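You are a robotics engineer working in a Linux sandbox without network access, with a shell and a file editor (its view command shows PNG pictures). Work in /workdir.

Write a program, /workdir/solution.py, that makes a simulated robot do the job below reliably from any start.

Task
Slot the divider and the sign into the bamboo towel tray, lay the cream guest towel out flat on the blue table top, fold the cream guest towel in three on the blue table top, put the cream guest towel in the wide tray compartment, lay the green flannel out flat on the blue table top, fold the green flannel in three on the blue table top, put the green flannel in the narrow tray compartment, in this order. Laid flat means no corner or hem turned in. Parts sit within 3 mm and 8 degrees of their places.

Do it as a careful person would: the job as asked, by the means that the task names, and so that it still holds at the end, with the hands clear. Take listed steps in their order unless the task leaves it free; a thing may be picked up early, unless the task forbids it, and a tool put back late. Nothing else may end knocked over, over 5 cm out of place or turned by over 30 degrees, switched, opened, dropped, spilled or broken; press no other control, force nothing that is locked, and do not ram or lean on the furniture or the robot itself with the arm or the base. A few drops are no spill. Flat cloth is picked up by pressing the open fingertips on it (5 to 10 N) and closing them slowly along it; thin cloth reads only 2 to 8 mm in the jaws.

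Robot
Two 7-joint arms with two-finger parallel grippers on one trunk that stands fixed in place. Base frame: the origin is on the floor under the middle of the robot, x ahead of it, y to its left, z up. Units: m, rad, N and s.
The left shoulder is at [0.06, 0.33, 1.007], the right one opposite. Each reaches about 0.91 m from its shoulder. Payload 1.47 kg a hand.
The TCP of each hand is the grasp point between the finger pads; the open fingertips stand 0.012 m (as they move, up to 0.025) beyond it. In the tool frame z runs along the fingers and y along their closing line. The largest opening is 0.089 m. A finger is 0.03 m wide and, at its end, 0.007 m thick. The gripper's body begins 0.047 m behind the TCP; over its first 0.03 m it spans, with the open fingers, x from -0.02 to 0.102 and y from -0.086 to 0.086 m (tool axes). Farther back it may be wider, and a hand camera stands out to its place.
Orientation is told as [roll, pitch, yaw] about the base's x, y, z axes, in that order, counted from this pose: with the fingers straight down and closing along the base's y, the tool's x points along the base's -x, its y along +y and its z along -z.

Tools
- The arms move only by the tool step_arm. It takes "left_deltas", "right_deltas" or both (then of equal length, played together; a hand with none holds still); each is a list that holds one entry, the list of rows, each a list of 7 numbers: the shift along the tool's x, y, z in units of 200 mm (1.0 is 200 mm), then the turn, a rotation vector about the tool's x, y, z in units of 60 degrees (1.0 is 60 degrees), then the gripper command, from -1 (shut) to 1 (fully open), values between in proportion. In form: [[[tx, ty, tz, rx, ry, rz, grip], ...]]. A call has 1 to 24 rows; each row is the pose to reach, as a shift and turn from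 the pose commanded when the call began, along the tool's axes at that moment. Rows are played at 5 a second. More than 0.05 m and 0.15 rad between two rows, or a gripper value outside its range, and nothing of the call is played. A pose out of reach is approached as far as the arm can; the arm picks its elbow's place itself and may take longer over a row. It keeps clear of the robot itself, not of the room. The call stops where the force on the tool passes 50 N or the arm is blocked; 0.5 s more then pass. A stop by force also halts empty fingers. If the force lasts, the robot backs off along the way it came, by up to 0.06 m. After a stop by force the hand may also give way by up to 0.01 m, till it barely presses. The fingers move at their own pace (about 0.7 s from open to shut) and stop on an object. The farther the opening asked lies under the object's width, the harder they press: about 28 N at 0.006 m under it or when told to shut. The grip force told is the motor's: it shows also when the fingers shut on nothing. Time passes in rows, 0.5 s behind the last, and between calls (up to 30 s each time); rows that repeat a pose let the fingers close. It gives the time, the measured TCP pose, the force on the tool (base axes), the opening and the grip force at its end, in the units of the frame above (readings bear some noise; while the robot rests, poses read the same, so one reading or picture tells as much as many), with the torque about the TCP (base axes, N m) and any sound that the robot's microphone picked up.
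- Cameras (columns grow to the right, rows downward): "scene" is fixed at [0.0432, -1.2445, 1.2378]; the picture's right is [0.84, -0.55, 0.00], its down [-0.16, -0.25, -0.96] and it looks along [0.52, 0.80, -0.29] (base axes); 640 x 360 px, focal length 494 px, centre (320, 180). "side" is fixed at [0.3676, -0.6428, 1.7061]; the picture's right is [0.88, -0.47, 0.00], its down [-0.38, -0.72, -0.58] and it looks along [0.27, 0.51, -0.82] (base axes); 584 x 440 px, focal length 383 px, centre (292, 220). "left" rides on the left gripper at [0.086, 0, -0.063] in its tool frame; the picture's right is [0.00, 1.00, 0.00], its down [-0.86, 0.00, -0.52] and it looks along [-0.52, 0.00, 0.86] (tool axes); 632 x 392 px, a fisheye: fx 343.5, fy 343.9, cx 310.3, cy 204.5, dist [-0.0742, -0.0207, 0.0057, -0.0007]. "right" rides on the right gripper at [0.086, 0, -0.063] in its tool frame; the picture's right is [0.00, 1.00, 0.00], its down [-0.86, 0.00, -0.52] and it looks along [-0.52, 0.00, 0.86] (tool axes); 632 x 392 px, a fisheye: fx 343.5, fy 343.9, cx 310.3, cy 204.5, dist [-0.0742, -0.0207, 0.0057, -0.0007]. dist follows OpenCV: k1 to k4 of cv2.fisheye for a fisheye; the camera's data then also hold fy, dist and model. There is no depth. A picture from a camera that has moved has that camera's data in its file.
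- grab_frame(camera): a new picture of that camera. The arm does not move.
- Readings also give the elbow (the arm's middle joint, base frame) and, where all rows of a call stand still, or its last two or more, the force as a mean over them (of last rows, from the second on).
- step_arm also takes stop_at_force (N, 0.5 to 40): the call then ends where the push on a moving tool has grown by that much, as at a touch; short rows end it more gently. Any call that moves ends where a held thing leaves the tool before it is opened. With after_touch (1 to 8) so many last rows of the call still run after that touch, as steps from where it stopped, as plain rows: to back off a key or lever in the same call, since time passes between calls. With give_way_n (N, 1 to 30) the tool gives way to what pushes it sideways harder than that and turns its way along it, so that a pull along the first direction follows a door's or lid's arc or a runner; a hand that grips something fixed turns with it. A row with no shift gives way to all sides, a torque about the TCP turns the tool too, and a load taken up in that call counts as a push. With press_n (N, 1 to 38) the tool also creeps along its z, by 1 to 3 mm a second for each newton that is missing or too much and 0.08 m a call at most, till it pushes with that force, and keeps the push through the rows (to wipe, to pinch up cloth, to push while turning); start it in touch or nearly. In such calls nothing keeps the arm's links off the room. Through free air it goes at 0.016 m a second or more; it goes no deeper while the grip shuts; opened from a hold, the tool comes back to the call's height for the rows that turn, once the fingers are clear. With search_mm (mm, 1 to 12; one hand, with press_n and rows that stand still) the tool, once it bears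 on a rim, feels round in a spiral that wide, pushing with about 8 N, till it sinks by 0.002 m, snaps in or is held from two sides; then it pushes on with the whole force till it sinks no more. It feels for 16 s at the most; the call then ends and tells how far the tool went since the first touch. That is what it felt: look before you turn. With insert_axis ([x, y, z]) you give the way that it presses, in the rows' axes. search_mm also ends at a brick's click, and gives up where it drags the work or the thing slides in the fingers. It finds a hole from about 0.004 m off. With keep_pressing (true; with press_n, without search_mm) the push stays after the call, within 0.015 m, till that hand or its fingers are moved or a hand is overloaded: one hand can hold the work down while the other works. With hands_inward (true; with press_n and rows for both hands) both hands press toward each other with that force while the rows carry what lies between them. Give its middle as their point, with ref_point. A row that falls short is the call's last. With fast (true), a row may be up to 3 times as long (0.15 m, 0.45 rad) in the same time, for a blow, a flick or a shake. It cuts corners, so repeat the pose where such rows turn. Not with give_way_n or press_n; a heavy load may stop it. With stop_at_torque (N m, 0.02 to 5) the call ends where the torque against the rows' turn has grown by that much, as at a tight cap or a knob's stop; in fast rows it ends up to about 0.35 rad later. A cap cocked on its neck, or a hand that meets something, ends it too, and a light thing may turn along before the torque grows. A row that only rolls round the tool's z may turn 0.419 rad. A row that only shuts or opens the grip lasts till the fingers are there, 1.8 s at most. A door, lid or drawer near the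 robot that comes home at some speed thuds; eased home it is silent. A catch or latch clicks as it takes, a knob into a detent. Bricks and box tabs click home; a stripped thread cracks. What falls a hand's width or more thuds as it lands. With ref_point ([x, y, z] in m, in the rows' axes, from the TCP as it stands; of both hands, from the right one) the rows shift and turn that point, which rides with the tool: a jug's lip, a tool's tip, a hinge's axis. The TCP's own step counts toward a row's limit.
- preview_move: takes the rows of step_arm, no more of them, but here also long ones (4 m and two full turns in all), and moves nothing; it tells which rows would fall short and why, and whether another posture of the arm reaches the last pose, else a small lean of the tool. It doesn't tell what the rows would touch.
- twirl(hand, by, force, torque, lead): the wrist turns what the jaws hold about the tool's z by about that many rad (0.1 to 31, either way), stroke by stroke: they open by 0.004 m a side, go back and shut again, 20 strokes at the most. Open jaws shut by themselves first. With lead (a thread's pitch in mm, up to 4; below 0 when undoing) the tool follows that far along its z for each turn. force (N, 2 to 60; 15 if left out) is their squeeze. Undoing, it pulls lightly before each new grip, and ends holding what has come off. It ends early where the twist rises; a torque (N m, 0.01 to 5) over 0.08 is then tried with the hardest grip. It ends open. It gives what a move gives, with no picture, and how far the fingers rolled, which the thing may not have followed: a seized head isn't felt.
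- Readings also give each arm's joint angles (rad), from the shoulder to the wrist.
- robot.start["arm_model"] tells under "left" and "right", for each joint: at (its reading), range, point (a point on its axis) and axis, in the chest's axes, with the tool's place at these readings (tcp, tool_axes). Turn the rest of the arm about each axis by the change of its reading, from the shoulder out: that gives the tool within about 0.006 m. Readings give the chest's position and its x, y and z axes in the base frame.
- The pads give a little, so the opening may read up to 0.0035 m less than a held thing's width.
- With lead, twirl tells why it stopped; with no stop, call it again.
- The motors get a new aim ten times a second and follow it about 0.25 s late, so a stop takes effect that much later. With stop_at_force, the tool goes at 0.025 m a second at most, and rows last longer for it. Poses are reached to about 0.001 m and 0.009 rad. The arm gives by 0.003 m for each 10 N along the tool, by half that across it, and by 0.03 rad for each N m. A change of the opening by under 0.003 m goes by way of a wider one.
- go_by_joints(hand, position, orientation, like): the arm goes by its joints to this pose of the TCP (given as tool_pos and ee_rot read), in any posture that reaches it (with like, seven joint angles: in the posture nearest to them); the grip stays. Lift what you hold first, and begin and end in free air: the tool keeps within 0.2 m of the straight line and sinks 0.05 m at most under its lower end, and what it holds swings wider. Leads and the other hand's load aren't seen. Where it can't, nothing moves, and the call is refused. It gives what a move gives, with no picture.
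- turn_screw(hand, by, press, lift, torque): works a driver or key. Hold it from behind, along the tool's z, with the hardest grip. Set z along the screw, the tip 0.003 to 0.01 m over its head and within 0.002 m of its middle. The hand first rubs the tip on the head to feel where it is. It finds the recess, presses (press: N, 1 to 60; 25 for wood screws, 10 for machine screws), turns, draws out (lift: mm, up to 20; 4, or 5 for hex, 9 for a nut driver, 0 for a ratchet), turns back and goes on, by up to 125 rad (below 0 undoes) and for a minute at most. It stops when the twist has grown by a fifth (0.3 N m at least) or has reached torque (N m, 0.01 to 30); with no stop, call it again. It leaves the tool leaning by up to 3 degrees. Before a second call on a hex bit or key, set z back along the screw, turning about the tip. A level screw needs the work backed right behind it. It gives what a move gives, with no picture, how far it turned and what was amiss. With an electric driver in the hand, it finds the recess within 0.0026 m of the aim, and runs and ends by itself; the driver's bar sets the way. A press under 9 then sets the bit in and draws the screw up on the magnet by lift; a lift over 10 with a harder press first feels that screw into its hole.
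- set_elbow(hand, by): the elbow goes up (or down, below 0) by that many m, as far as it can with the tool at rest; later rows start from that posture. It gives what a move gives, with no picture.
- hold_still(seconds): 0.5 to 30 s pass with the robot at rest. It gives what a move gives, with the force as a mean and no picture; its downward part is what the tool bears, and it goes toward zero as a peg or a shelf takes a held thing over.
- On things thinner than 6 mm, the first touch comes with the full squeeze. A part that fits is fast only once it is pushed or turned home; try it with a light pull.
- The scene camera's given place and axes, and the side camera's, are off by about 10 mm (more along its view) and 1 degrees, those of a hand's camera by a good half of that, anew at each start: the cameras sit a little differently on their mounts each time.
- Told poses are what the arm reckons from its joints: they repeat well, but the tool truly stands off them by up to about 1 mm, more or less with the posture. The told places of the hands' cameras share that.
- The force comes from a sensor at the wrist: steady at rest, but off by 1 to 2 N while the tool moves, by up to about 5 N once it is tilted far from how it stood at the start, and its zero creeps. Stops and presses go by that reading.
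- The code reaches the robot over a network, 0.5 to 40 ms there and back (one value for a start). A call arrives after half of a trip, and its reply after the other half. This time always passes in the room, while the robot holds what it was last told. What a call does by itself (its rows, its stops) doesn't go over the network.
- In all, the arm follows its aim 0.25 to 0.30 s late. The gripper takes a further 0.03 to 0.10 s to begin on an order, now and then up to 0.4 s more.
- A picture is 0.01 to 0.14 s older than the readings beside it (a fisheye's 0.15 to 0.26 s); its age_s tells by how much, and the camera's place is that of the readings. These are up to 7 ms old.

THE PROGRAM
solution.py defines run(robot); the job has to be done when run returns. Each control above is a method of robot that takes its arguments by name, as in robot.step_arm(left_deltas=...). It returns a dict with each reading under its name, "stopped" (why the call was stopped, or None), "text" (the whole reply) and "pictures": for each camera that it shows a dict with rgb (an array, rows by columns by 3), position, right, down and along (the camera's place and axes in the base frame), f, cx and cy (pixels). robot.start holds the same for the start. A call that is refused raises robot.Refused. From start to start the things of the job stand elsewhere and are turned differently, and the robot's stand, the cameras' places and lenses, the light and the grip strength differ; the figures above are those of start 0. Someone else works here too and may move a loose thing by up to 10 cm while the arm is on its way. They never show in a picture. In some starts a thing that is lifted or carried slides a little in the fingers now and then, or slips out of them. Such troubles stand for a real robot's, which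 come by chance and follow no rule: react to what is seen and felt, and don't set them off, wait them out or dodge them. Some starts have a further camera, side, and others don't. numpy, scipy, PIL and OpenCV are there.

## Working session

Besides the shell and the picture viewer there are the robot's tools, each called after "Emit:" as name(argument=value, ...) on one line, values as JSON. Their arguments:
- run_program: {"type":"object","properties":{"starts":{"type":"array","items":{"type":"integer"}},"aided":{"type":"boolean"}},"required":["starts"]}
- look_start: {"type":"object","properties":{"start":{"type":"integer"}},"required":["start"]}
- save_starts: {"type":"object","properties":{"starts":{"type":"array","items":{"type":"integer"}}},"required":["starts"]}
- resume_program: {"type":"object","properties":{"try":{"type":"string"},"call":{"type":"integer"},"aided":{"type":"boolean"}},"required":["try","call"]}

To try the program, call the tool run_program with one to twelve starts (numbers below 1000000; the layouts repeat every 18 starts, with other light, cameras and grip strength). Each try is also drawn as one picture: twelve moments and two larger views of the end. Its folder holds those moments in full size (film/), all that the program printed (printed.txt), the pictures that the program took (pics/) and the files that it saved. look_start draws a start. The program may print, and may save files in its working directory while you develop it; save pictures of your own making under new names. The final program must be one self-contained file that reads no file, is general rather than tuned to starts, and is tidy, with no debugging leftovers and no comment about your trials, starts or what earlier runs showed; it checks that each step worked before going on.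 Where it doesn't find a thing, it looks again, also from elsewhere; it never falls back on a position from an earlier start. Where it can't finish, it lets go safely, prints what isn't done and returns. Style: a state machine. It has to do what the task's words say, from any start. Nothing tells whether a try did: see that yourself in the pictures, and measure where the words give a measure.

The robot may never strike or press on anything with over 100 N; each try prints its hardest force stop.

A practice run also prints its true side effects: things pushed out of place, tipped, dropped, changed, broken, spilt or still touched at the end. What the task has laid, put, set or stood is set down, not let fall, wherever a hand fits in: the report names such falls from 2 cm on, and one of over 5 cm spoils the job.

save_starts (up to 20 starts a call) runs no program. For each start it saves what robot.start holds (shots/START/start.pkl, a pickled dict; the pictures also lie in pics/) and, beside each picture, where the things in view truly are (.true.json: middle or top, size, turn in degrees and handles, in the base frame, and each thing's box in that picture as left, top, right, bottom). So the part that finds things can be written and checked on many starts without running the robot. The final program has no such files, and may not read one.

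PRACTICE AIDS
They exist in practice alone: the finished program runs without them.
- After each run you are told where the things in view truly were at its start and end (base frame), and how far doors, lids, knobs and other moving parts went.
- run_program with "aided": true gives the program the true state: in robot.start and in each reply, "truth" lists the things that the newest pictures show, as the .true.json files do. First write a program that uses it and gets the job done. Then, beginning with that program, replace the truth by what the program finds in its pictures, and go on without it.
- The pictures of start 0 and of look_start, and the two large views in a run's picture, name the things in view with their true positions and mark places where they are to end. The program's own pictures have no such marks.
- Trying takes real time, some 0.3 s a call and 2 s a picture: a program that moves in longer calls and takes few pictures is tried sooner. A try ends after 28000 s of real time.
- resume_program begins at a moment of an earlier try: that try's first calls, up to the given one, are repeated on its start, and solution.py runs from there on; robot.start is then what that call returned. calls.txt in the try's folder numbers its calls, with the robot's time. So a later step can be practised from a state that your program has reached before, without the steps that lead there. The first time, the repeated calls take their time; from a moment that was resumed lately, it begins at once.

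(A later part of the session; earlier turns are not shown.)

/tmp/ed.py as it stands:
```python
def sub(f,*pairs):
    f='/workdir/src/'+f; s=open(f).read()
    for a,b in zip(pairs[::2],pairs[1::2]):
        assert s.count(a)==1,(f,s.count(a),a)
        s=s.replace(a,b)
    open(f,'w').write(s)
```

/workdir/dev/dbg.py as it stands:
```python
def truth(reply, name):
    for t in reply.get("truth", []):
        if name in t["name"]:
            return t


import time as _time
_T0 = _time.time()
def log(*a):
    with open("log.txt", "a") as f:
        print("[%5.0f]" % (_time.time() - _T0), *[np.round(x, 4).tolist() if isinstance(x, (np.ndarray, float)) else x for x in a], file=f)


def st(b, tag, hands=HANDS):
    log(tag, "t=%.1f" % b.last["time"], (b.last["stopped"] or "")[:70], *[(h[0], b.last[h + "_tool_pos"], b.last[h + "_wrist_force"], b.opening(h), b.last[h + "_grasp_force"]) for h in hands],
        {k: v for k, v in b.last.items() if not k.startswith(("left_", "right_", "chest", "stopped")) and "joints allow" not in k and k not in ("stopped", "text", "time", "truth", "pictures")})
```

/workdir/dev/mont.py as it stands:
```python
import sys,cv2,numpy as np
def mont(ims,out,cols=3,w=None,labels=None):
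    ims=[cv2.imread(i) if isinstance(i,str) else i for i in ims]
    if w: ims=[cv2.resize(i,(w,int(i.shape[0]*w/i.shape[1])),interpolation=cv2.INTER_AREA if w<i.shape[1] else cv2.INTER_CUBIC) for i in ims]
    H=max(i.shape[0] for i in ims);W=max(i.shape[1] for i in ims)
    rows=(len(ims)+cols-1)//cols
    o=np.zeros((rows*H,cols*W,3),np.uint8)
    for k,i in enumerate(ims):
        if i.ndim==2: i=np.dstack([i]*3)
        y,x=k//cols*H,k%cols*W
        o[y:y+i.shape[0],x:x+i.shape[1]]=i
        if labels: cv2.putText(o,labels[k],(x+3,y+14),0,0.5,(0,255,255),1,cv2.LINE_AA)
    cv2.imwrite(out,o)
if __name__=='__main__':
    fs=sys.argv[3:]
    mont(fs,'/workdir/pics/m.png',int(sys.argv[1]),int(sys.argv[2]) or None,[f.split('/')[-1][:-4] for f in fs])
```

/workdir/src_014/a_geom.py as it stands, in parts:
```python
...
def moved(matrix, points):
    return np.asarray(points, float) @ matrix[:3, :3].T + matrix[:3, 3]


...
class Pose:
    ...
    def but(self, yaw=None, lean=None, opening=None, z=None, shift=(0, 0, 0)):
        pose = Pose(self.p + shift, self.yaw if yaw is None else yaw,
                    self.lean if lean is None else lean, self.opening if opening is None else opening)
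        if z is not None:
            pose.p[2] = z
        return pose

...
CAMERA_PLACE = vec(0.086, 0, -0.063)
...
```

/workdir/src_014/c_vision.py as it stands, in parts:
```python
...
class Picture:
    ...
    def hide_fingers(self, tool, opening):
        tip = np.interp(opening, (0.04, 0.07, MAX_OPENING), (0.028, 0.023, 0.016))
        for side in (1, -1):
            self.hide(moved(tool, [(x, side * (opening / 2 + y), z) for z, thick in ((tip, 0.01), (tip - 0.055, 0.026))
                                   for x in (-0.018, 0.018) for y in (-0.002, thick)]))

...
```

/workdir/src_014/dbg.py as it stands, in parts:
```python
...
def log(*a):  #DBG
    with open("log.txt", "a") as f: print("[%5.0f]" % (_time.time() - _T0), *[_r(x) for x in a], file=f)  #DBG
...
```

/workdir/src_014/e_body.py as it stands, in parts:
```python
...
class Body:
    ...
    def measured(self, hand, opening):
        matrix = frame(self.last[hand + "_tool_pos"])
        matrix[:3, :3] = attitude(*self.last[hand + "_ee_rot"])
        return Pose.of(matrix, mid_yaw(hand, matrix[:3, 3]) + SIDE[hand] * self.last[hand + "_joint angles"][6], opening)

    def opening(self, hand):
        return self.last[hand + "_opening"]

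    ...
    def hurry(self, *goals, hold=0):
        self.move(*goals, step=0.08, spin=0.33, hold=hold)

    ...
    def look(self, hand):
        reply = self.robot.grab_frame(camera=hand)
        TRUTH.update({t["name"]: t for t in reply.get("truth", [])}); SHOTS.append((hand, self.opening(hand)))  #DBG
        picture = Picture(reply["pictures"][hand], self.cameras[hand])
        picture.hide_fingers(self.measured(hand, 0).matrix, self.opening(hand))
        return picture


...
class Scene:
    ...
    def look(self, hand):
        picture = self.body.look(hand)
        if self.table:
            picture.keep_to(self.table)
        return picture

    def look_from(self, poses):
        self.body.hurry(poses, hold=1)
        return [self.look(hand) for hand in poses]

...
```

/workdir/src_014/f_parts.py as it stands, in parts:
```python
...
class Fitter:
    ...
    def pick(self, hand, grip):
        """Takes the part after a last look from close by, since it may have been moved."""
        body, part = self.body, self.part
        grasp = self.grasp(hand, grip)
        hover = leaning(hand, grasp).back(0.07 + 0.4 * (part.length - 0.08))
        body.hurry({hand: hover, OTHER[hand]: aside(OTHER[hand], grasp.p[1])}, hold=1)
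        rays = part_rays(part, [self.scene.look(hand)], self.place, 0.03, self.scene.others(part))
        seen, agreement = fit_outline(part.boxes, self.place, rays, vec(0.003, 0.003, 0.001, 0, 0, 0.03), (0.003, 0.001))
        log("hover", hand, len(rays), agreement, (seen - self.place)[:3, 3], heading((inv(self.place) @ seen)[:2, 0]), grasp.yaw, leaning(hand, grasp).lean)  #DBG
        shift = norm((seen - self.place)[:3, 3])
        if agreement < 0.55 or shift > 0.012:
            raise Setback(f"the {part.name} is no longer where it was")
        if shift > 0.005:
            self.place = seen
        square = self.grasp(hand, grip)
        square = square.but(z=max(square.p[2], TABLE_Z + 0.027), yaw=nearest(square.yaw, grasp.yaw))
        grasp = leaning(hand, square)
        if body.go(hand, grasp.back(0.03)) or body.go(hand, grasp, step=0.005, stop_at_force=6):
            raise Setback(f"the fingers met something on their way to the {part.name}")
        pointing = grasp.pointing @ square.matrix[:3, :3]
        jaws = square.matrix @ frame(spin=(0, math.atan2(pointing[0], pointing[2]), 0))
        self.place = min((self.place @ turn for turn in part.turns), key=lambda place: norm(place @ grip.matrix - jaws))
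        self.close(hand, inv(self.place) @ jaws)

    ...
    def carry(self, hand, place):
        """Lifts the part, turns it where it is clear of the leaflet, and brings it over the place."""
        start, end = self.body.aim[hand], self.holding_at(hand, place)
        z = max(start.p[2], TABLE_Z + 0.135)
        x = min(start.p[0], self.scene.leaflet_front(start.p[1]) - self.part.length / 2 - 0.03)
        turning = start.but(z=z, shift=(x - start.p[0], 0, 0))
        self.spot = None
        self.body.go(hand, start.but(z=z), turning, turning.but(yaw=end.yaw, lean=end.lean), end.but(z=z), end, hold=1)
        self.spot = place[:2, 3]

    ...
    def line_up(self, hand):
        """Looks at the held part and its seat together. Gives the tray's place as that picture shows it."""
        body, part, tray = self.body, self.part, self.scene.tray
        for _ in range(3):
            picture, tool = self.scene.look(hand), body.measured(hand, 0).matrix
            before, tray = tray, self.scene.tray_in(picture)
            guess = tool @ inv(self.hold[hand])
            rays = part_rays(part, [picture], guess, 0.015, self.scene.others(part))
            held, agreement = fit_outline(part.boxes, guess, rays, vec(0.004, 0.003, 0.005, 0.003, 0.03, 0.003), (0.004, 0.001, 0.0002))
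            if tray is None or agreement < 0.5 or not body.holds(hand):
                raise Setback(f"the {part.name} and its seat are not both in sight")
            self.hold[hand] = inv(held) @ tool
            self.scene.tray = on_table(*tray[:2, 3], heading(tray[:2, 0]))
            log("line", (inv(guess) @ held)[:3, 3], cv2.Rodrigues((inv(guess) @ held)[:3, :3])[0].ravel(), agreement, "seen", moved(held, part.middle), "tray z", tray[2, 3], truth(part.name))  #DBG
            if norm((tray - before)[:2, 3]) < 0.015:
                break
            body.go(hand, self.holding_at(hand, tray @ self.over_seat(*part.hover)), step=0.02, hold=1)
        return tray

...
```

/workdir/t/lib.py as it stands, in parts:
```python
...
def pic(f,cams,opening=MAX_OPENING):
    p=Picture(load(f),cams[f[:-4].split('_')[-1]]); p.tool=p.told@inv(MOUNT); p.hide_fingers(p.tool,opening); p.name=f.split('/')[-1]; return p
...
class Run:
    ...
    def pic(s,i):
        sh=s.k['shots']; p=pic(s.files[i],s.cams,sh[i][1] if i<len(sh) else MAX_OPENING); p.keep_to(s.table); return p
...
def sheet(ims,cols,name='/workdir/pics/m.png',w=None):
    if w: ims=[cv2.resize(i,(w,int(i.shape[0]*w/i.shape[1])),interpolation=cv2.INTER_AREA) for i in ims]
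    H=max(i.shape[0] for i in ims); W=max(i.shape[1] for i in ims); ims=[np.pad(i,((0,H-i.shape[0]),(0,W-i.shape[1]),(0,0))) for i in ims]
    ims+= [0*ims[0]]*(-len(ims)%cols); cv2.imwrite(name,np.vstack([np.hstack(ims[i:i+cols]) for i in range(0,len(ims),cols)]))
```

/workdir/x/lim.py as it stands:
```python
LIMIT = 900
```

View /workdir/pics/m.png

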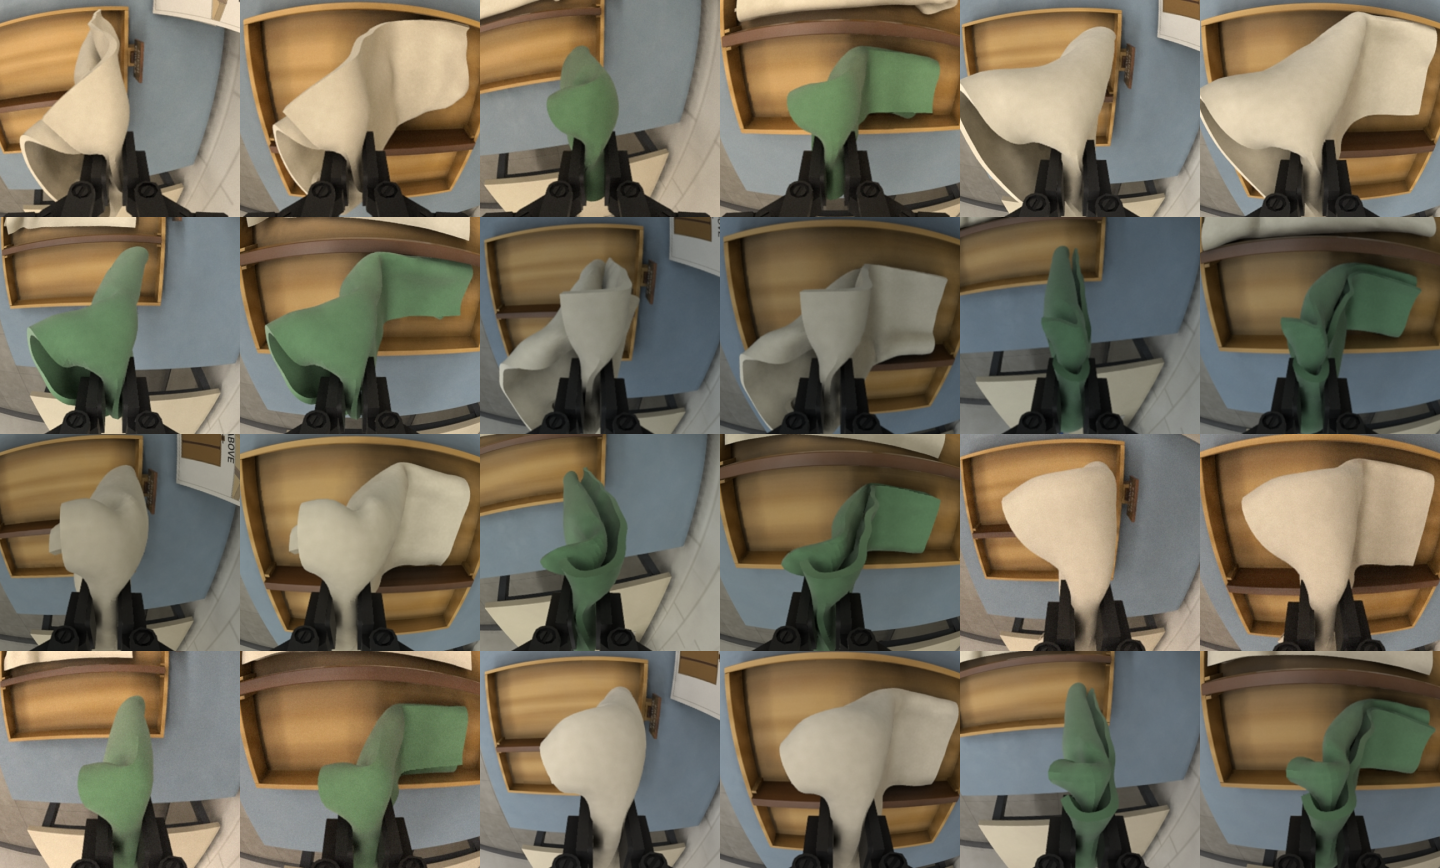

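```bash
cd /workdir && for s in 0 3 6 8 11 12; do echo == $s; grep -E 'part |hover|closed' runs/014_start$s/log.txt | cut -c9-130 | sed 's/\[0.0, 0.0, 1.0\]//'; done; cat > /tmp/a.py <<'E'
import sys; sys.path.insert(0,'/workdir/t')
from lib import *
r=Run('014_start0'); sh=r.k['shots']; first=r.k['obs'][0]['shot']
idx=[j for i in range(first) if 0.07<sh[i][1]<0.085 for j in (i-1,i)]
print(idx,[r.pic(j).tool[:3,3] for j in idx])
sheet([r.pic(j).rgb[...,::-1].copy() for j in idx],2)
E
python3 /tmp/a.py
```

```text
== 0
part divider [0.7165, -0.0547] 2539 0.5346 0.6488 [0.7168, -0.054, 0.762]  -0.4327
hover right 625 1.0 [-0.0001, -0.0024, -0.0003] -0.0043 -3.5743 [0.0184, 0.0077]
closed t=39.1  ['r', [0.7165, -0.0532, 0.7816], [0.3, -0.2, 0.2], 0.014] 
part sign [0.7, 0.0775] 822 0.8107 0.8218 [0.6989, 0.0799, 0.78]  -3.1116
hover right 399 0.8933 [-0.0008, 0.0008, -0.0002] 0.0017 -3.1116 [0.4498, 0.0135]
closed t=91.8  ['r', [0.6981, 0.0788, 0.8032], [0.9, 1.6, -1.6], 0.0801] 
part sign [0.7425, -0.0775] 776 0.7966 0.8056 [0.7411, -0.0798, 0.78]  0.0184
hover right 386 0.8831 [-0.0026, 0.0044, -0.0002] 0.0145 -3.1232 [0.4499, 0.0083]
closed t=112.4  ['r', [0.7363, -0.0696, 0.8053], [0.9, 1.8, 0.6], 0.0772] 
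part sign [0.742, -0.0665] 731 0.822 0.8965 [0.7408, -0.0689, 0.78]  0.3837
hover right 382 0.8698 [-0.0005, -0.0029, -0.0002] -0.0044 -2.7579 [0.4173, 0.1685]
closed t=138.8  ['r', [0.7406, -0.0691, 0.8074], [1.3, 1.9, -1.3], 0.0801] 
== 3
part divider [0.6602, 0.1141] 1760 0.6413 0.7051 [0.6612, 0.1133, 0.762]  -0.5672
hover right 408 0.7915 [0.0026, 0.0043, -0.0003] 0.0241 -0.5672 [0.1288, 0.095]
closed t=37.7  ['r', [0.6645, 0.1173, 0.7793], [0.0, -0.3, -0.1], 0.014] 
part sign [0.711, 0.327] 714 0.7665 0.8556 [0.7105, 0.3264, 0.78]  -0.6437
hover left 373 0.854 [-0.0015, 0.0018, 0.0] -0.0323 2.4979 [0.3599, -0.2701]
closed t=105.5  ['l', [0.7101, 0.3272, 0.806], [0.2, 0.4, 0.0], 0.0799] 
part sign [0.55, 0.0525] 894 0.7743 0.7994 [0.5501, 0.0515, 0.78]  -0.0322
hover right 407 0.8542 [-0.0028, 0.0026, -0.0002] 0.0035 -3.1738 [0.4498, -0.0145]
closed t=126.2  ['r', [0.5486, 0.0524, 0.8058], [-0.1, -0.4, 0.4], 0.0799] 
== 6
part divider [0.4935, -0.4212] 1641 0.8067 0.7497 [0.4936, -0.4209, 0.762]  0.6885
hover right 608 1.0 [0.0002, -0.0006, -0.0004] -0.0053 -2.4531 [0.0, 0.0]
closed t=44.6  ['r', [0.4933, -0.4208, 0.7794], [-0.3, 0.4, 0.0], 0.0141] 
part sign [0.5731, -0.1824] 897 0.6504 0.7154 [0.571, -0.1802, 0.78]  0.3078
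hover right 409 0.822 [-0.0002, -0.0011, -0.0006] 0.0008 -2.8338 [0.4289, 0.1363]
closed t=90.4  ['r', [0.5705, -0.1801, 0.807], [-0.2, 0.0, 0.2], 0.08] 
== 8
part divider [0.7353, -0.227] 1786 0.722 0.7183 [0.7342, -0.227, 0.762]  0.9494
hover right 605 1.0 [-0.0002, -0.0017, -0.0002] -0.0068 -2.1922 [0.0, 0.0]
closed t=41.2  ['r', [0.7334, -0.2272, 0.7791], [0.5, -0.1, 0.2], 0.0141] 
part sign [0.8007, 0.0137] 827 0.8265 0.8308 [0.8, 0.0106, 0.78]  0.2985
hover right 387 1.0 [0.0001, -0.0011, -0.0004] 0.0107 -2.8431 [0.4664, 0.1491]
closed t=86.0  ['r', [0.7973, 0.0114, 0.8092], [-0.2, -0.2, 0.5], 0.08] 
== 11
part divider [0.5543, -0.0209] 2171 0.7605 0.7898 [0.5534, -0.0218, 0.762]  1.9238
hover right 617 1.0 [-0.0007, 0.0001, -0.0002] -0.0042 -1.2178 [0.0, 0.0]
closed t=36.5  ['r', [0.5516, -0.0214, 0.7801], [-0.2, 0.1, -0.2], 0.0139] 
part sign [0.5752, 0.201] 766 0.8366 0.8333 [0.5748, 0.2015, 0.78]  0.5478
hover right 423 0.8636 [0.0002, -0.0011, -0.0003] -0.0014 -2.5938 [0.3842, 0.2344]
closed t=89.2  ['r', [0.5718, 0.2001, 0.8033], [-0.3, -0.1, 0.4], 0.08] 
== 12
part divider [0.6153, -0.2448] 1894 0.8751 0.8792 [0.6134, -0.2424, 0.762]  2.1865
hover right 610 1.0 [-0.0005, -0.0007, -0.0003] 0.001 -0.9551 [0.0, 0.0]
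closed t=44.8  ['r', [0.6135, -0.2422, 0.7806], [0.7, 0.1, 0.1], 0.0139] 
part sign [0.692, 0.0026] 939 0.709 0.7055 [0.6916, 0.0046, 0.78]  2.8656
hover right 423 0.8142 [-0.0011, -0.0009, -0.001] 0.0103 -3.4176 [0.433, -0.1226]
closed t=95.0  ['r', [0.6895, 0.0053, 0.8059], [0.3, -0.3, 0.2], 0.0799] 
[35, 36, 41, 42] [array([ 0.70885694, -0.07428521,  0.86823135]), array([ 0.82067485, -0.3584857 ,  0.85918178]), array([ 0.71355221, -0.08022727,  0.86954047]), array([ 0.821851  , -0.36419374,  0.8630861 ])]
```

View /workdir/pics/m.png

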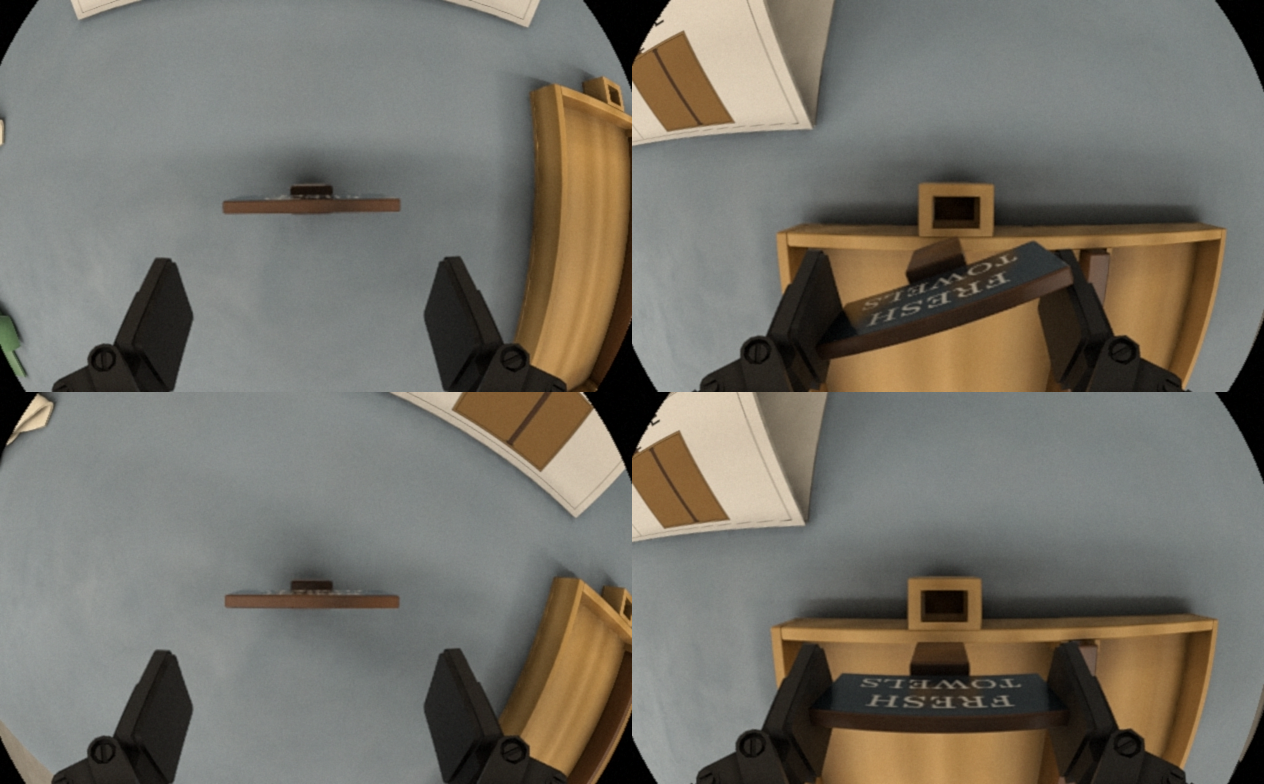

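```bash
cd /workdir && python3 - <<'E'
import sys; sys.path.insert(0,'t')
from ed import sub
sub('e_body.py','''        picture.hide_fingers(self.measured(hand, 0).matrix, self.opening(hand))
''','''        log("drift", hand, self.measured(hand, 0).p - self.aim[hand].p, self.measured(hand, 0).yaw - self.aim[hand].yaw, self.measured(hand, 0).lean - self.aim[hand].lean, picture.told[:3, 3] - moved(self.measured(hand, 0).matrix, CAMERA_PLACE))  #DBG
        self.aim[hand] = self.measured(hand, self.aim[hand].opening)
        picture.hide_fingers(self.aim[hand].matrix, self.opening(hand))
''','''        self.body.hurry(poses, hold=1)''','''        self.body.hurry(poses, hold=2)''')
sub('f_parts.py','grasp.p[1])}, hold=1)','grasp.p[1])}, hold=3)',
 'picture, tool = self.scene.look(hand), body.measured(hand, 0).matrix','picture, tool = self.scene.look(hand), body.aim[hand].matrix',
 'end.but(z=z), end, hold=1)','end.but(z=z), end, hold=2)','step=0.02, hold=1)','step=0.02, hold=2)')
E
./mk.sh x/lim.py
```

```text
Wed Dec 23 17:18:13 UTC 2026
```

Emit:
run_program(starts=[19,20,22,23,25,27,28,31,32,33,34,35], aided=true)

```text
start 19: the program ran to its end; ended at 527 s after 344 calls; force stops 0; side effects: none; picture: runs/015_start19/film.png
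truly, at the start (base frame, m): dark divider middle [0.572, -0.202, 0.762], turned -54.0 degrees; towel sign middle [0.768, -0.022, 0.78], turned -113.0 degrees; cream guest towel middle [0.664, 0.152, 0.763], its own corners [[0.668, 0.233, 0.743], [0.597, 0.155, 0.743], [0.61, 0.015, 0.743], [0.667, 0.235, 0.78]], 23% lying open; blue table top top [0.67, -0.25, 0.74], turned -90.0 degrees; wide tray compartment top [0.565, -0.558, 0.746], turned -90.0 degrees; green flannel middle [0.447, 0.072, 0.761], its own corners [[0.494, 0.057, 0.744], [0.455, -0.027, 0.743], [0.385, -0.011, 0.747], [0.519, 0.12, 0.745]], 30% lying open; narrow tray compartment top [0.565, -0.719, 0.746], turned -90.0 degrees; bamboo towel tray middle [0.579, -0.625, 0.76], turned -90.0 degrees
truly, at the end (base frame, m): dark divider middle [0.559, -0.651, 0.768], turned -90.0 degrees; towel sign middle [0.741, -0.571, 0.786], turned -90.0 degrees; cream guest towel middle [0.56, -0.558, 0.756], its own corners [[0.701, -0.641, 0.751], [0.425, -0.626, 0.752], [0.423, -0.502, 0.772], [0.69, -0.518, 0.761]], 35% lying open; blue table top top [0.67, -0.25, 0.74], turned -90.0 degrees; wide tray compartment top [0.56, -0.558, 0.746], turned -90.0 degrees; green flannel middle [0.566, -0.718, 0.757], its own corners [[0.685, -0.672, 0.762], [0.699, -0.748, 0.755], [0.441, -0.753, 0.755], [0.434, -0.697, 0.754]], 34% lying open; narrow tray compartment top [0.559, -0.719, 0.746], turned -90.0 degrees; bamboo towel tray middle [0.574, -0.625, 0.76], turned -90.0 degrees; towel tray leaflet middle [0.909, -0.25, 0.873], turned -90.0 degrees

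start 20: the program ran to its end; ended at 573 s after 367 calls; force stops 0; side effects: none; picture: runs/015_start20/film.png
truly, at the start (base frame, m): dark divider middle [0.622, -0.264, 0.762], turned -95.0 degrees; towel sign middle [0.704, -0.109, 0.78], turned -114.0 degrees; cream guest towel middle [0.738, 0.156, 0.765], its own corners [[0.75, 0.234, 0.744], [0.672, 0.166, 0.743], [0.679, 0.034, 0.743], [0.744, 0.229, 0.791]], 22% lying open; blue table top top [0.72, -0.3, 0.74], turned -90.0 degrees; wide tray compartment top [0.615, -0.608, 0.746], turned -90.0 degrees; green flannel middle [0.527, 0.107, 0.761], its own corners [[0.569, 0.084, 0.743], [0.513, 0.008, 0.748], [0.443, 0.038, 0.747], [0.613, 0.141, 0.748]], 30% lying open; narrow tray compartment top [0.615, -0.769, 0.746], turned -90.0 degrees
truly, at the end (base frame, m): dark divider middle [0.61, -0.701, 0.768], turned -90.0 degrees; towel sign middle [0.791, -0.619, 0.786], turned -90.0 degrees; cream guest towel middle [0.611, -0.609, 0.759], its own corners [[0.483, -0.544, 0.752], [0.757, -0.544, 0.756], [0.741, -0.657, 0.764], [0.479, -0.644, 0.774]], 32% lying open; blue table top top [0.72, -0.3, 0.74], turned -90.0 degrees; wide tray compartment top [0.61, -0.607, 0.746], turned -90.0 degrees; green flannel middle [0.614, -0.762, 0.756], its own corners [[0.486, -0.798, 0.755], [0.74, -0.805, 0.757], [0.75, -0.729, 0.768], [0.487, -0.735, 0.767]], 34% lying open; narrow tray compartment top [0.61, -0.768, 0.746], turned -90.0 degrees; bamboo towel tray middle [0.624, -0.675, 0.76], turned -90.0 degrees
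SPREAD: a pinch missed the green flannel

start 22: the program ran to its end; ended at 498 s after 335 calls; force stops 0; side effects: none; picture: runs/015_start22/film.png
truly, at the start (base frame, m): dark divider middle [0.664, 0.041, 0.762], turned -34.0 degrees; towel sign middle [0.774, 0.266, 0.78], turned -98.0 degrees; cream guest towel middle [0.758, 0.444, 0.764], its own corners [[0.755, 0.529, 0.743], [0.694, 0.444, 0.743], [0.72, 0.303, 0.743], [0.751, 0.519, 0.801]], 23% lying open; blue table top top [0.72, 0.0, 0.74], turned -90.0 degrees; wide tray compartment top [0.615, -0.308, 0.746], turned -90.0 degrees; green flannel middle [0.528, 0.38, 0.762], its own corners [[0.571, 0.373, 0.744], [0.543, 0.286, 0.744], [0.474, 0.288, 0.747], [0.6, 0.448, 0.751]], 28% lying open; narrow tray compartment top [0.615, -0.469, 0.746], turned -90.0 degrees
truly, at the end (base frame, m): dark divider middle [0.611, -0.401, 0.768], turned -90.0 degrees; towel sign middle [0.792, -0.32, 0.786], turned -90.0 degrees; cream guest towel middle [0.611, -0.307, 0.757], its own corners [[0.481, -0.378, 0.762], [0.76, -0.37, 0.763], [0.745, -0.246, 0.754], [0.479, -0.265, 0.77]], 33% lying open; blue table top top [0.72, 0.0, 0.74], turned -90.0 degrees; wide tray compartment top [0.611, -0.307, 0.746], turned -90.0 degrees; green flannel middle [0.61, -0.472, 0.755], its own corners [[0.484, -0.427, 0.757], [0.483, -0.499, 0.771], [0.746, -0.519, 0.768], [0.743, -0.451, 0.759]], 35% lying open; narrow tray compartment top [0.61, -0.468, 0.746], turned -90.0 degrees; bamboo towel tray middle [0.624, -0.375, 0.76], turned -90.0 degrees
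SPREAD: a pinch missed the green flannel

start 23: the program ran to its end; ended at 142 s after 122 calls; force stops 0; side effects: none; picture: runs/015_start23/film.png
truly, at the start (base frame, m): dark divider middle [0.642, -0.082, 0.762], turned 113.0 degrees; towel sign middle [0.76, 0.096, 0.78], turned -70.0 degrees; cream guest towel middle [0.715, 0.302, 0.763], its own corners [[0.718, 0.383, 0.743], [0.647, 0.305, 0.743], [0.66, 0.165, 0.743], [0.717, 0.385, 0.78]], 23% lying open; blue table top top [0.72, -0.1, 0.74], turned -90.0 degrees; wide tray compartment top [0.615, -0.408, 0.746], turned -90.0 degrees; green flannel middle [0.517, 0.293, 0.761], its own corners [[0.564, 0.287, 0.744], [0.537, 0.199, 0.743], [0.465, 0.202, 0.747], [0.583, 0.358, 0.751]], 30% lying open; narrow tray compartment top [0.615, -0.569, 0.746], turned -90.0 degrees
truly, at the end (base frame, m): dark divider middle [0.612, -0.501, 0.768], turned 90.0 degrees; towel sign middle [0.76, 0.096, 0.78], turned -70.0 degrees; cream guest towel middle [0.715, 0.302, 0.763], its own corners [[0.718, 0.383, 0.743], [0.647, 0.305, 0.743], [0.66, 0.165, 0.743], [0.717, 0.385, 0.78]], 23% lying open; blue table top top [0.72, -0.1, 0.74], turned -90.0 degrees; wide tray compartment top [0.612, -0.407, 0.746], turned -90.0 degrees; green flannel middle [0.517, 0.293, 0.761], its own corners [[0.564, 0.287, 0.744], [0.537, 0.199, 0.743], [0.465, 0.202, 0.747], [0.583, 0.358, 0.751]], 30% lying open; narrow tray compartment top [0.612, -0.568, 0.746], turned -90.0 degrees; bamboo towel tray middle [0.626, -0.474, 0.76], turned -90.0 degrees
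SLOT_IN: stopped in row 9 (right hand): the held thing left the tool; the commanded pose is now the measured one
SLOT_IN: stopped in row 17 (right hand): the held thing left the tool; the commanded pose is now the measured one
INSPECT_PART: a pose was out of reach
INSPECT_PART: a pose was out of reach
INSPECT_PART: a pose was out of reach
INSPECT_PART: a pose was out of reach
INSPECT_PART: a pose was out of reach
INSPECT_PART: a pose was out of reach
INSPECT_PART: a pose was out of reach
INSPECT_PART: a pose was out of reach
INSPECT_PART: a pose was out of reach
INSPECT_PART: a pose was out of reach
INSPECT_PART: a pose was out of reach
Not done: the divider is not in its place in the tray, the sign is not in its place in the tray, the cream guest towel is not in its place in the tray, the green flannel is not in its place in the tray

start 25: the program ran to its end; ended at 645 s after 410 calls; force stops 0; side effects: none; picture: runs/015_start25/film.png
truly, at the start (base frame, m): dark divider middle [0.531, -0.156, 0.762], turned 56.0 degrees; towel sign middle [0.55, 0.047, 0.78], turned -78.0 degrees; cream guest towel middle [0.591, 0.301, 0.764], its own corners [[0.583, 0.375, 0.743], [0.522, 0.29, 0.743], [0.571, 0.156, 0.743], [0.57, 0.379, 0.794]], 23% lying open; blue table top top [0.57, -0.15, 0.74], turned -90.0 degrees; wide tray compartment top [0.465, -0.458, 0.746], turned -90.0 degrees; green flannel middle [0.364, 0.265, 0.761], its own corners [[0.408, 0.265, 0.744], [0.39, 0.174, 0.743], [0.323, 0.17, 0.747], [0.426, 0.34, 0.751]], 29% lying open; narrow tray compartment top [0.465, -0.619, 0.746], turned -90.0 degrees; bamboo towel tray middle [0.479, -0.525, 0.76], turned -90.0 degrees; towel tray leaflet middle [0.81,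 -0.131, 0.873], turned -89.0 degrees
truly, at the end (base frame, m): dark divider middle [0.461, -0.551, 0.768], turned 90.0 degrees; towel sign middle [0.642, -0.47, 0.786], turned -90.0 degrees; cream guest towel middle [0.459, -0.455, 0.756], its own corners [[0.327, -0.406, 0.769], [0.592, -0.408, 0.765], [0.604, -0.531, 0.756], [0.328, -0.525, 0.769]], 34% lying open; blue table top top [0.57, -0.15, 0.74], turned -90.0 degrees; wide tray compartment top [0.461, -0.457, 0.746], turned -90.0 degrees; green flannel middle [0.462, -0.621, 0.755], its own corners [[0.331, -0.66, 0.758], [0.336, -0.598, 0.764], [0.602, -0.595, 0.767], [0.592, -0.653, 0.756]], 37% lying open; narrow tray compartment top [0.46, -0.618, 0.746], turned -90.0 degrees; bamboo towel tray middle [0.475, -0.524, 0.76], turned -90.0 degrees; towel tray leaflet middle [0.81, -0.131, 0.873], turned -89.0 degrees
SLOT_IN: stopped in row 18 (right hand): the held thing left the tool; the commanded pose is now the measured one
SPREAD: stopped in row 13 (right hand): the held thing left the tool; the commanded pose is now the measured one

start 27: the program ran to its end; ended at 533 s after 344 calls; force stops 0; side effects: none; picture: runs/015_start27/film.png
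truly, at the start (base frame, m): dark divider middle [0.6, -0.108, 0.762], turned -104.0 degrees; towel sign middle [0.647, 0.072, 0.78], turned -100.0 degrees; cream guest towel middle [0.77, 0.352, 0.763], its own corners [[0.769, 0.432, 0.743], [0.7, 0.353, 0.743], [0.719, 0.216, 0.743], [0.77, 0.436, 0.786]], 23% lying open; blue table top top [0.72, -0.1, 0.74], turned -90.0 degrees; wide tray compartment top [0.615, -0.408, 0.746], turned -90.0 degrees; green flannel middle [0.53, 0.282, 0.763], its own corners [[0.569, 0.263, 0.747], [0.509, 0.189, 0.745], [0.453, 0.213, 0.746], [0.622, 0.321, 0.754]], 29% lying open; narrow tray compartment top [0.615, -0.569, 0.746], turned -90.0 degrees
truly, at the end (base frame, m): dark divider middle [0.612, -0.502, 0.768], turned -90.0 degrees; towel sign middle [0.793, -0.422, 0.786], turned -90.0 degrees; cream guest towel middle [0.611, -0.41, 0.756], its own corners [[0.752, -0.492, 0.766], [0.475, -0.473, 0.765], [0.477, -0.349, 0.77], [0.748, -0.377, 0.765]], 34% lying open; blue table top top [0.72, -0.1, 0.74], turned -90.0 degrees; wide tray compartment top [0.612, -0.408, 0.746], turned -90.0 degrees; green flannel middle [0.619, -0.569, 0.758], its own corners [[0.488, -0.611, 0.759], [0.494, -0.542, 0.755], [0.752, -0.559, 0.764], [0.744, -0.612, 0.756]], 35% lying open; narrow tray compartment top [0.611, -0.569, 0.746], turned -90.0 degrees; bamboo towel tray middle [0.626, -0.475, 0.76], turned -90.0 degrees; towel tray leaflet middle [0.959, -0.1, 0.873], turned -90.0 degrees
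SPREAD: a pinch missed the cream guest towel
DRAG_OUT: a pinch missed the green flannel

start 28: the program ran to its end; ended at 558 s after 374 calls; force stops 0; side effects: none; picture: runs/015_start28/film.png
truly, at the start (base frame, m): dark divider middle [0.767, 0.015, 0.762], turned 172.0 degrees; towel sign middle [0.66, 0.179, 0.78], turned -103.0 degrees; cream guest towel middle [0.745, 0.445, 0.764], its own corners [[0.743, 0.52, 0.743], [0.678, 0.439, 0.743], [0.71, 0.304, 0.743], [0.736, 0.524, 0.795]], 22% lying open; blue table top top [0.72, 0.0, 0.74], turned -90.0 degrees; wide tray compartment top [0.615, -0.308, 0.746], turned -90.0 degrees; green flannel middle [0.53, 0.342, 0.763], its own corners [[0.571, 0.337, 0.746], [0.542, 0.247, 0.746], [0.487, 0.25, 0.746], [0.605, 0.404, 0.754]], 28% lying open; narrow tray compartment top [0.615, -0.469, 0.746], turned -90.0 degrees; bamboo towel tray middle [0.629, -0.375, 0.76], turned -90.0 degrees
truly, at the end (base frame, m): dark divider middle [0.611, -0.401, 0.768], turned -90.0 degrees; towel sign middle [0.792, -0.32, 0.786], turned -89.0 degrees; cream guest towel middle [0.609, -0.306, 0.756], its own corners [[0.755, -0.377, 0.761], [0.476, -0.369, 0.757], [0.476, -0.244, 0.772], [0.741, -0.26, 0.761]], 34% lying open; blue table top top [0.72, 0.0, 0.74], turned -90.0 degrees; wide tray compartment top [0.611, -0.307, 0.746], turned -90.0 degrees; green flannel middle [0.614, -0.465, 0.755], its own corners [[0.751, -0.494, 0.765], [0.485, -0.49, 0.765], [0.483, -0.428, 0.756], [0.745, -0.43, 0.755]], 36% lying open; narrow tray compartment top [0.611, -0.468, 0.746], turned -90.0 degrees; bamboo towel tray middle [0.625, -0.375, 0.76], turned -90.0 degrees
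DRAG_OUT: a pinch missed the green flannel

start 31: the program ran to its end; ended at 583 s after 392 calls; force stops 0; side effects: none; picture: runs/015_start31/film.png
truly, at the start (base frame, m): dark divider middle [0.659, -0.044, 0.762], turned -152.0 degrees; towel sign middle [0.699, 0.207, 0.78], turned -65.0 degrees; cream guest towel middle [0.734, 0.464, 0.762], its own corners [[0.739, 0.556, 0.75], [0.667, 0.474, 0.743], [0.679, 0.326, 0.743], [0.739, 0.546, 0.79]], 24% lying open; blue table top top [0.72, 0.0, 0.74], turned -90.0 degrees; wide tray compartment top [0.615, -0.308, 0.746], turned -90.0 degrees; green flannel middle [0.511, 0.313, 0.762], its own corners [[0.547, 0.307, 0.743], [0.51, 0.22, 0.746], [0.457, 0.223, 0.747], [0.586, 0.388, 0.745]], 26% lying open; narrow tray compartment top [0.615, -0.469, 0.746], turned -90.0 degrees; bamboo towel tray middle [0.629, -0.375, 0.76], turned -90.0 degrees
truly, at the end (base frame, m): dark divider middle [0.611, -0.401, 0.768], turned 90.0 degrees; towel sign middle [0.792, -0.322, 0.786], turned -92.0 degrees; cream guest towel middle [0.611, -0.306, 0.759], its own corners [[0.483, -0.381, 0.759], [0.738, -0.39, 0.749], [0.756, -0.266, 0.761], [0.483, -0.267, 0.77]], 33% lying open; blue table top top [0.72, 0.0, 0.74], turned -90.0 degrees; wide tray compartment top [0.611, -0.308, 0.746], turned -90.0 degrees; green flannel middle [0.611, -0.481, 0.758], its own corners [[0.479, -0.491, 0.775], [0.742, -0.5, 0.765], [0.753, -0.443, 0.749], [0.487, -0.426, 0.765]], 34% lying open; narrow tray compartment top [0.61, -0.469, 0.746], turned -90.0 degrees; bamboo towel tray middle [0.625, -0.375, 0.76], turned -90.0 degrees; towel tray leaflet middle [0.916, 0.05, 0.873],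 turned -83.0 degrees

start 32: the program ran to its end; ended at 582 s after 381 calls; force stops 0; side effects: none; picture: runs/015_start32/film.png
truly, at the start (base frame, m): dark divider middle [0.668, -0.01, 0.762], turned 169.0 degrees; towel sign middle [0.749, 0.261, 0.78], turned -119.0 degrees; cream guest towel middle [0.715, 0.402, 0.763], its own corners [[0.718, 0.483, 0.743], [0.647, 0.405, 0.743], [0.66, 0.265, 0.743], [0.717, 0.485, 0.78]], 23% lying open; blue table top top [0.72, 0.0, 0.74], turned -90.0 degrees; wide tray compartment top [0.615, -0.308, 0.746], turned -90.0 degrees; green flannel middle [0.462, 0.371, 0.761], its own corners [[0.509, 0.357, 0.744], [0.466, 0.275, 0.743], [0.39, 0.292, 0.747], [0.539, 0.424, 0.749]], 30% lying open; narrow tray compartment top [0.615, -0.469, 0.746], turned -90.0 degrees; bamboo towel tray middle [0.629, -0.375, 0.76], turned -90.0 degrees
truly, at the end (base frame, m): dark divider middle [0.609, -0.401, 0.768], turned 90.0 degrees; towel sign middle [0.791, -0.321, 0.786], turned -91.0 degrees; cream guest towel middle [0.614, -0.303, 0.759], its own corners [[0.493, -0.283, 0.773], [0.756, -0.257, 0.768], [0.754, -0.382, 0.75], [0.486, -0.375, 0.766]], 32% lying open; blue table top top [0.72, 0.0, 0.74], turned -90.0 degrees; wide tray compartment top [0.61, -0.308, 0.746], turned -90.0 degrees; green flannel middle [0.618, -0.467, 0.758], its own corners [[0.748, -0.505, 0.768], [0.499, -0.494, 0.77], [0.495, -0.436, 0.756], [0.749, -0.436, 0.753]], 33% lying open; narrow tray compartment top [0.609, -0.469, 0.746], turned -90.0 degrees; bamboo towel tray middle [0.624, -0.375, 0.76], turned -90.0 degrees; towel tray leaflet middle [0.907, 0.024, 0.873], turned -90.0 degrees
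FOLD: stopped in row 3 (right hand): the held thing left the tool; the commanded pose is now the measured one

start 33: the program ran to its end; ended at 152 s after 121 calls; force stops 0; side effects: none; picture: runs/015_start33/film.png
truly, at the start (base frame, m): dark divider middle [0.62, -0.193, 0.762], turned -160.0 degrees; towel sign middle [0.519, -0.09, 0.78], turned -92.0 degrees; cream guest towel middle [0.576, 0.246, 0.764], its own corners [[0.579, 0.322, 0.743], [0.507, 0.244, 0.743], [0.537, 0.104, 0.743], [0.569, 0.327, 0.794]], 23% lying open; blue table top top [0.57, -0.2, 0.74], turned -90.0 degrees; wide tray compartment top [0.465, -0.508, 0.746], turned -90.0 degrees; green flannel middle [0.383, 0.206, 0.763], its own corners [[0.425, 0.2, 0.745], [0.397, 0.111, 0.745], [0.331, 0.116, 0.747], [0.454, 0.271, 0.751]], 29% lying open; narrow tray compartment top [0.465, -0.669, 0.746], turned -90.0 degrees; bamboo towel tray middle [0.479, -0.575, 0.76], turned -90.0 degrees; towel tray leaflet middle [0.803, -0.211, 0.873], turned -93.0 degrees
truly, at the end (base frame, m): dark divider middle [0.464, -0.601, 0.768], turned 90.0 degrees; towel sign middle [0.646, -0.52, 0.786], turned -90.0 degrees; cream guest towel middle [0.576, 0.246, 0.764], its own corners [[0.579, 0.322, 0.743], [0.507, 0.244, 0.743], [0.537, 0.104, 0.743], [0.569, 0.327, 0.794]], 23% lying open; blue table top top [0.57, -0.2, 0.74], turned -90.0 degrees; wide tray compartment top [0.464, -0.507, 0.746], turned -90.0 degrees; green flannel middle [0.383, 0.206, 0.763], its own corners [[0.425, 0.2, 0.745], [0.397, 0.111, 0.745], [0.331, 0.116, 0.747], [0.454, 0.271, 0.751]], 29% lying open; narrow tray compartment top [0.464, -0.668, 0.746], turned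 -90.0 degrees; bamboo towel tray middle [0.478, -0.575, 0.76], turned -90.0 degrees; towel tray leaflet middle [0.803, -0.211, 0.873], turned -93.0 degrees
INSPECT_PART: a pose was out of reach
INSPECT_PART: a pose was out of reach
INSPECT_PART: a pose was out of reach
INSPECT_PART: a pose was out of reach
INSPECT_PART: a pose was out of reach
INSPECT_PART: a pose was out of reach
INSPECT_PART: a pose was out of reach
INSPECT_PART: a pose was out of reach
INSPECT_PART: a pose was out of reach
INSPECT_PART: a pose was out of reach
INSPECT_PART: a pose was out of reach
INSPECT_PART: a pose was out of reach
INSPECT_PART: a pose was out of reach
Not done: the sign is not in its place in the tray, the cream guest towel is not in its place in the tray, the green flannel is not in its place in the tray

start 34: the program ran to its end; ended at 501 s after 333 calls; force stops 0; side effects: none; picture: runs/015_start34/film.png
truly, at the start (base frame, m): dark divider middle [0.664, -0.011, 0.762], turned -142.0 degrees; towel sign middle [0.772, 0.196, 0.78], turned -107.0 degrees; cream guest towel middle [0.763, 0.469, 0.764], its own corners [[0.742, 0.541, 0.743], [0.699, 0.447, 0.743], [0.765, 0.322, 0.743], [0.739, 0.546, 0.79]], 22% lying open; blue table top top [0.72, 0.0, 0.74], turned -90.0 degrees; wide tray compartment top [0.615, -0.308, 0.746], turned -90.0 degrees; green flannel middle [0.541, 0.327, 0.762], its own corners [[0.578, 0.311, 0.743], [0.52, 0.237, 0.745], [0.473, 0.253, 0.747], [0.632, 0.377, 0.751]], 28% lying open; narrow tray compartment top [0.615, -0.469, 0.746], turned -90.0 degrees; bamboo towel tray middle [0.629, -0.375, 0.76], turned -90.0 degrees
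truly, at the end (base frame, m): dark divider middle [0.612, -0.401, 0.768], turned 90.0 degrees; towel sign middle [0.793, -0.322, 0.786], turned -90.0 degrees; cream guest towel middle [0.61, -0.305, 0.756], its own corners [[0.749, -0.39, 0.753], [0.472, -0.372, 0.758], [0.479, -0.252, 0.77], [0.749, -0.269, 0.763]], 34% lying open; blue table top top [0.72, 0.0, 0.74], turned -90.0 degrees; wide tray compartment top [0.612, -0.308, 0.746], turned -90.0 degrees; green flannel middle [0.617, -0.475, 0.756], its own corners [[0.492, -0.427, 0.757], [0.755, -0.455, 0.755], [0.75, -0.514, 0.771], [0.489, -0.492, 0.763]], 36% lying open; narrow tray compartment top [0.611, -0.469, 0.746], turned -90.0 degrees; bamboo towel tray middle [0.626, -0.375, 0.76], turned -90.0 degrees; towel tray leaflet middle [0.944, -0.033, 0.873], turned -86.0 degrees

start 35: the program ran to its end; ended at 736 s after 462 calls; force stops 0; side effects: none; picture: runs/015_start35/film.png
truly, at the start (base frame, m): dark divider middle [0.564, -0.117, 0.762], turned -125.0 degrees; towel sign middle [0.683, 0.053, 0.78], turned -113.0 degrees; cream guest towel middle [0.61, 0.264, 0.765], its own corners [[0.633, 0.344, 0.743], [0.548, 0.28, 0.743], [0.529, 0.151, 0.743], [0.623, 0.342, 0.798]], 23% lying open; blue table top top [0.62, -0.2, 0.74], turned -90.0 degrees; wide tray compartment top [0.515, -0.508, 0.746], turned -90.0 degrees; green flannel middle [0.369, 0.168, 0.76], its own corners [[0.412, 0.156, 0.743], [0.384, 0.068, 0.744], [0.301, 0.086, 0.748], [0.445, 0.223, 0.749]], 30% lying open; narrow tray compartment top [0.515, -0.669, 0.746], turned -90.0 degrees
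truly, at the end (base frame, m): dark divider middle [0.511, -0.601, 0.768], turned -90.0 degrees; towel sign middle [0.692, -0.52, 0.786], turned -90.0 degrees; cream guest towel middle [0.515, -0.508, 0.76], its own corners [[0.39, -0.464, 0.769], [0.627, -0.464, 0.758], [0.649, -0.588, 0.749], [0.376, -0.565, 0.767]], 33% lying open; blue table top top [0.62, -0.2, 0.74], turned -90.0 degrees; wide tray compartment top [0.51, -0.508, 0.746], turned -90.0 degrees; green flannel middle [0.513, -0.673, 0.76], its own corners [[0.385, -0.686, 0.767], [0.645, -0.688, 0.768], [0.642, -0.63, 0.749], [0.384, -0.628, 0.749]], 33% lying open; narrow tray compartment top [0.51, -0.669, 0.746], turned -90.0 degrees; bamboo towel tray middle [0.524, -0.576, 0.76], turned -90.0 degrees; towel tray leaflet middle [0.851, -0.173, 0.873], turned -90.0 degrees
```

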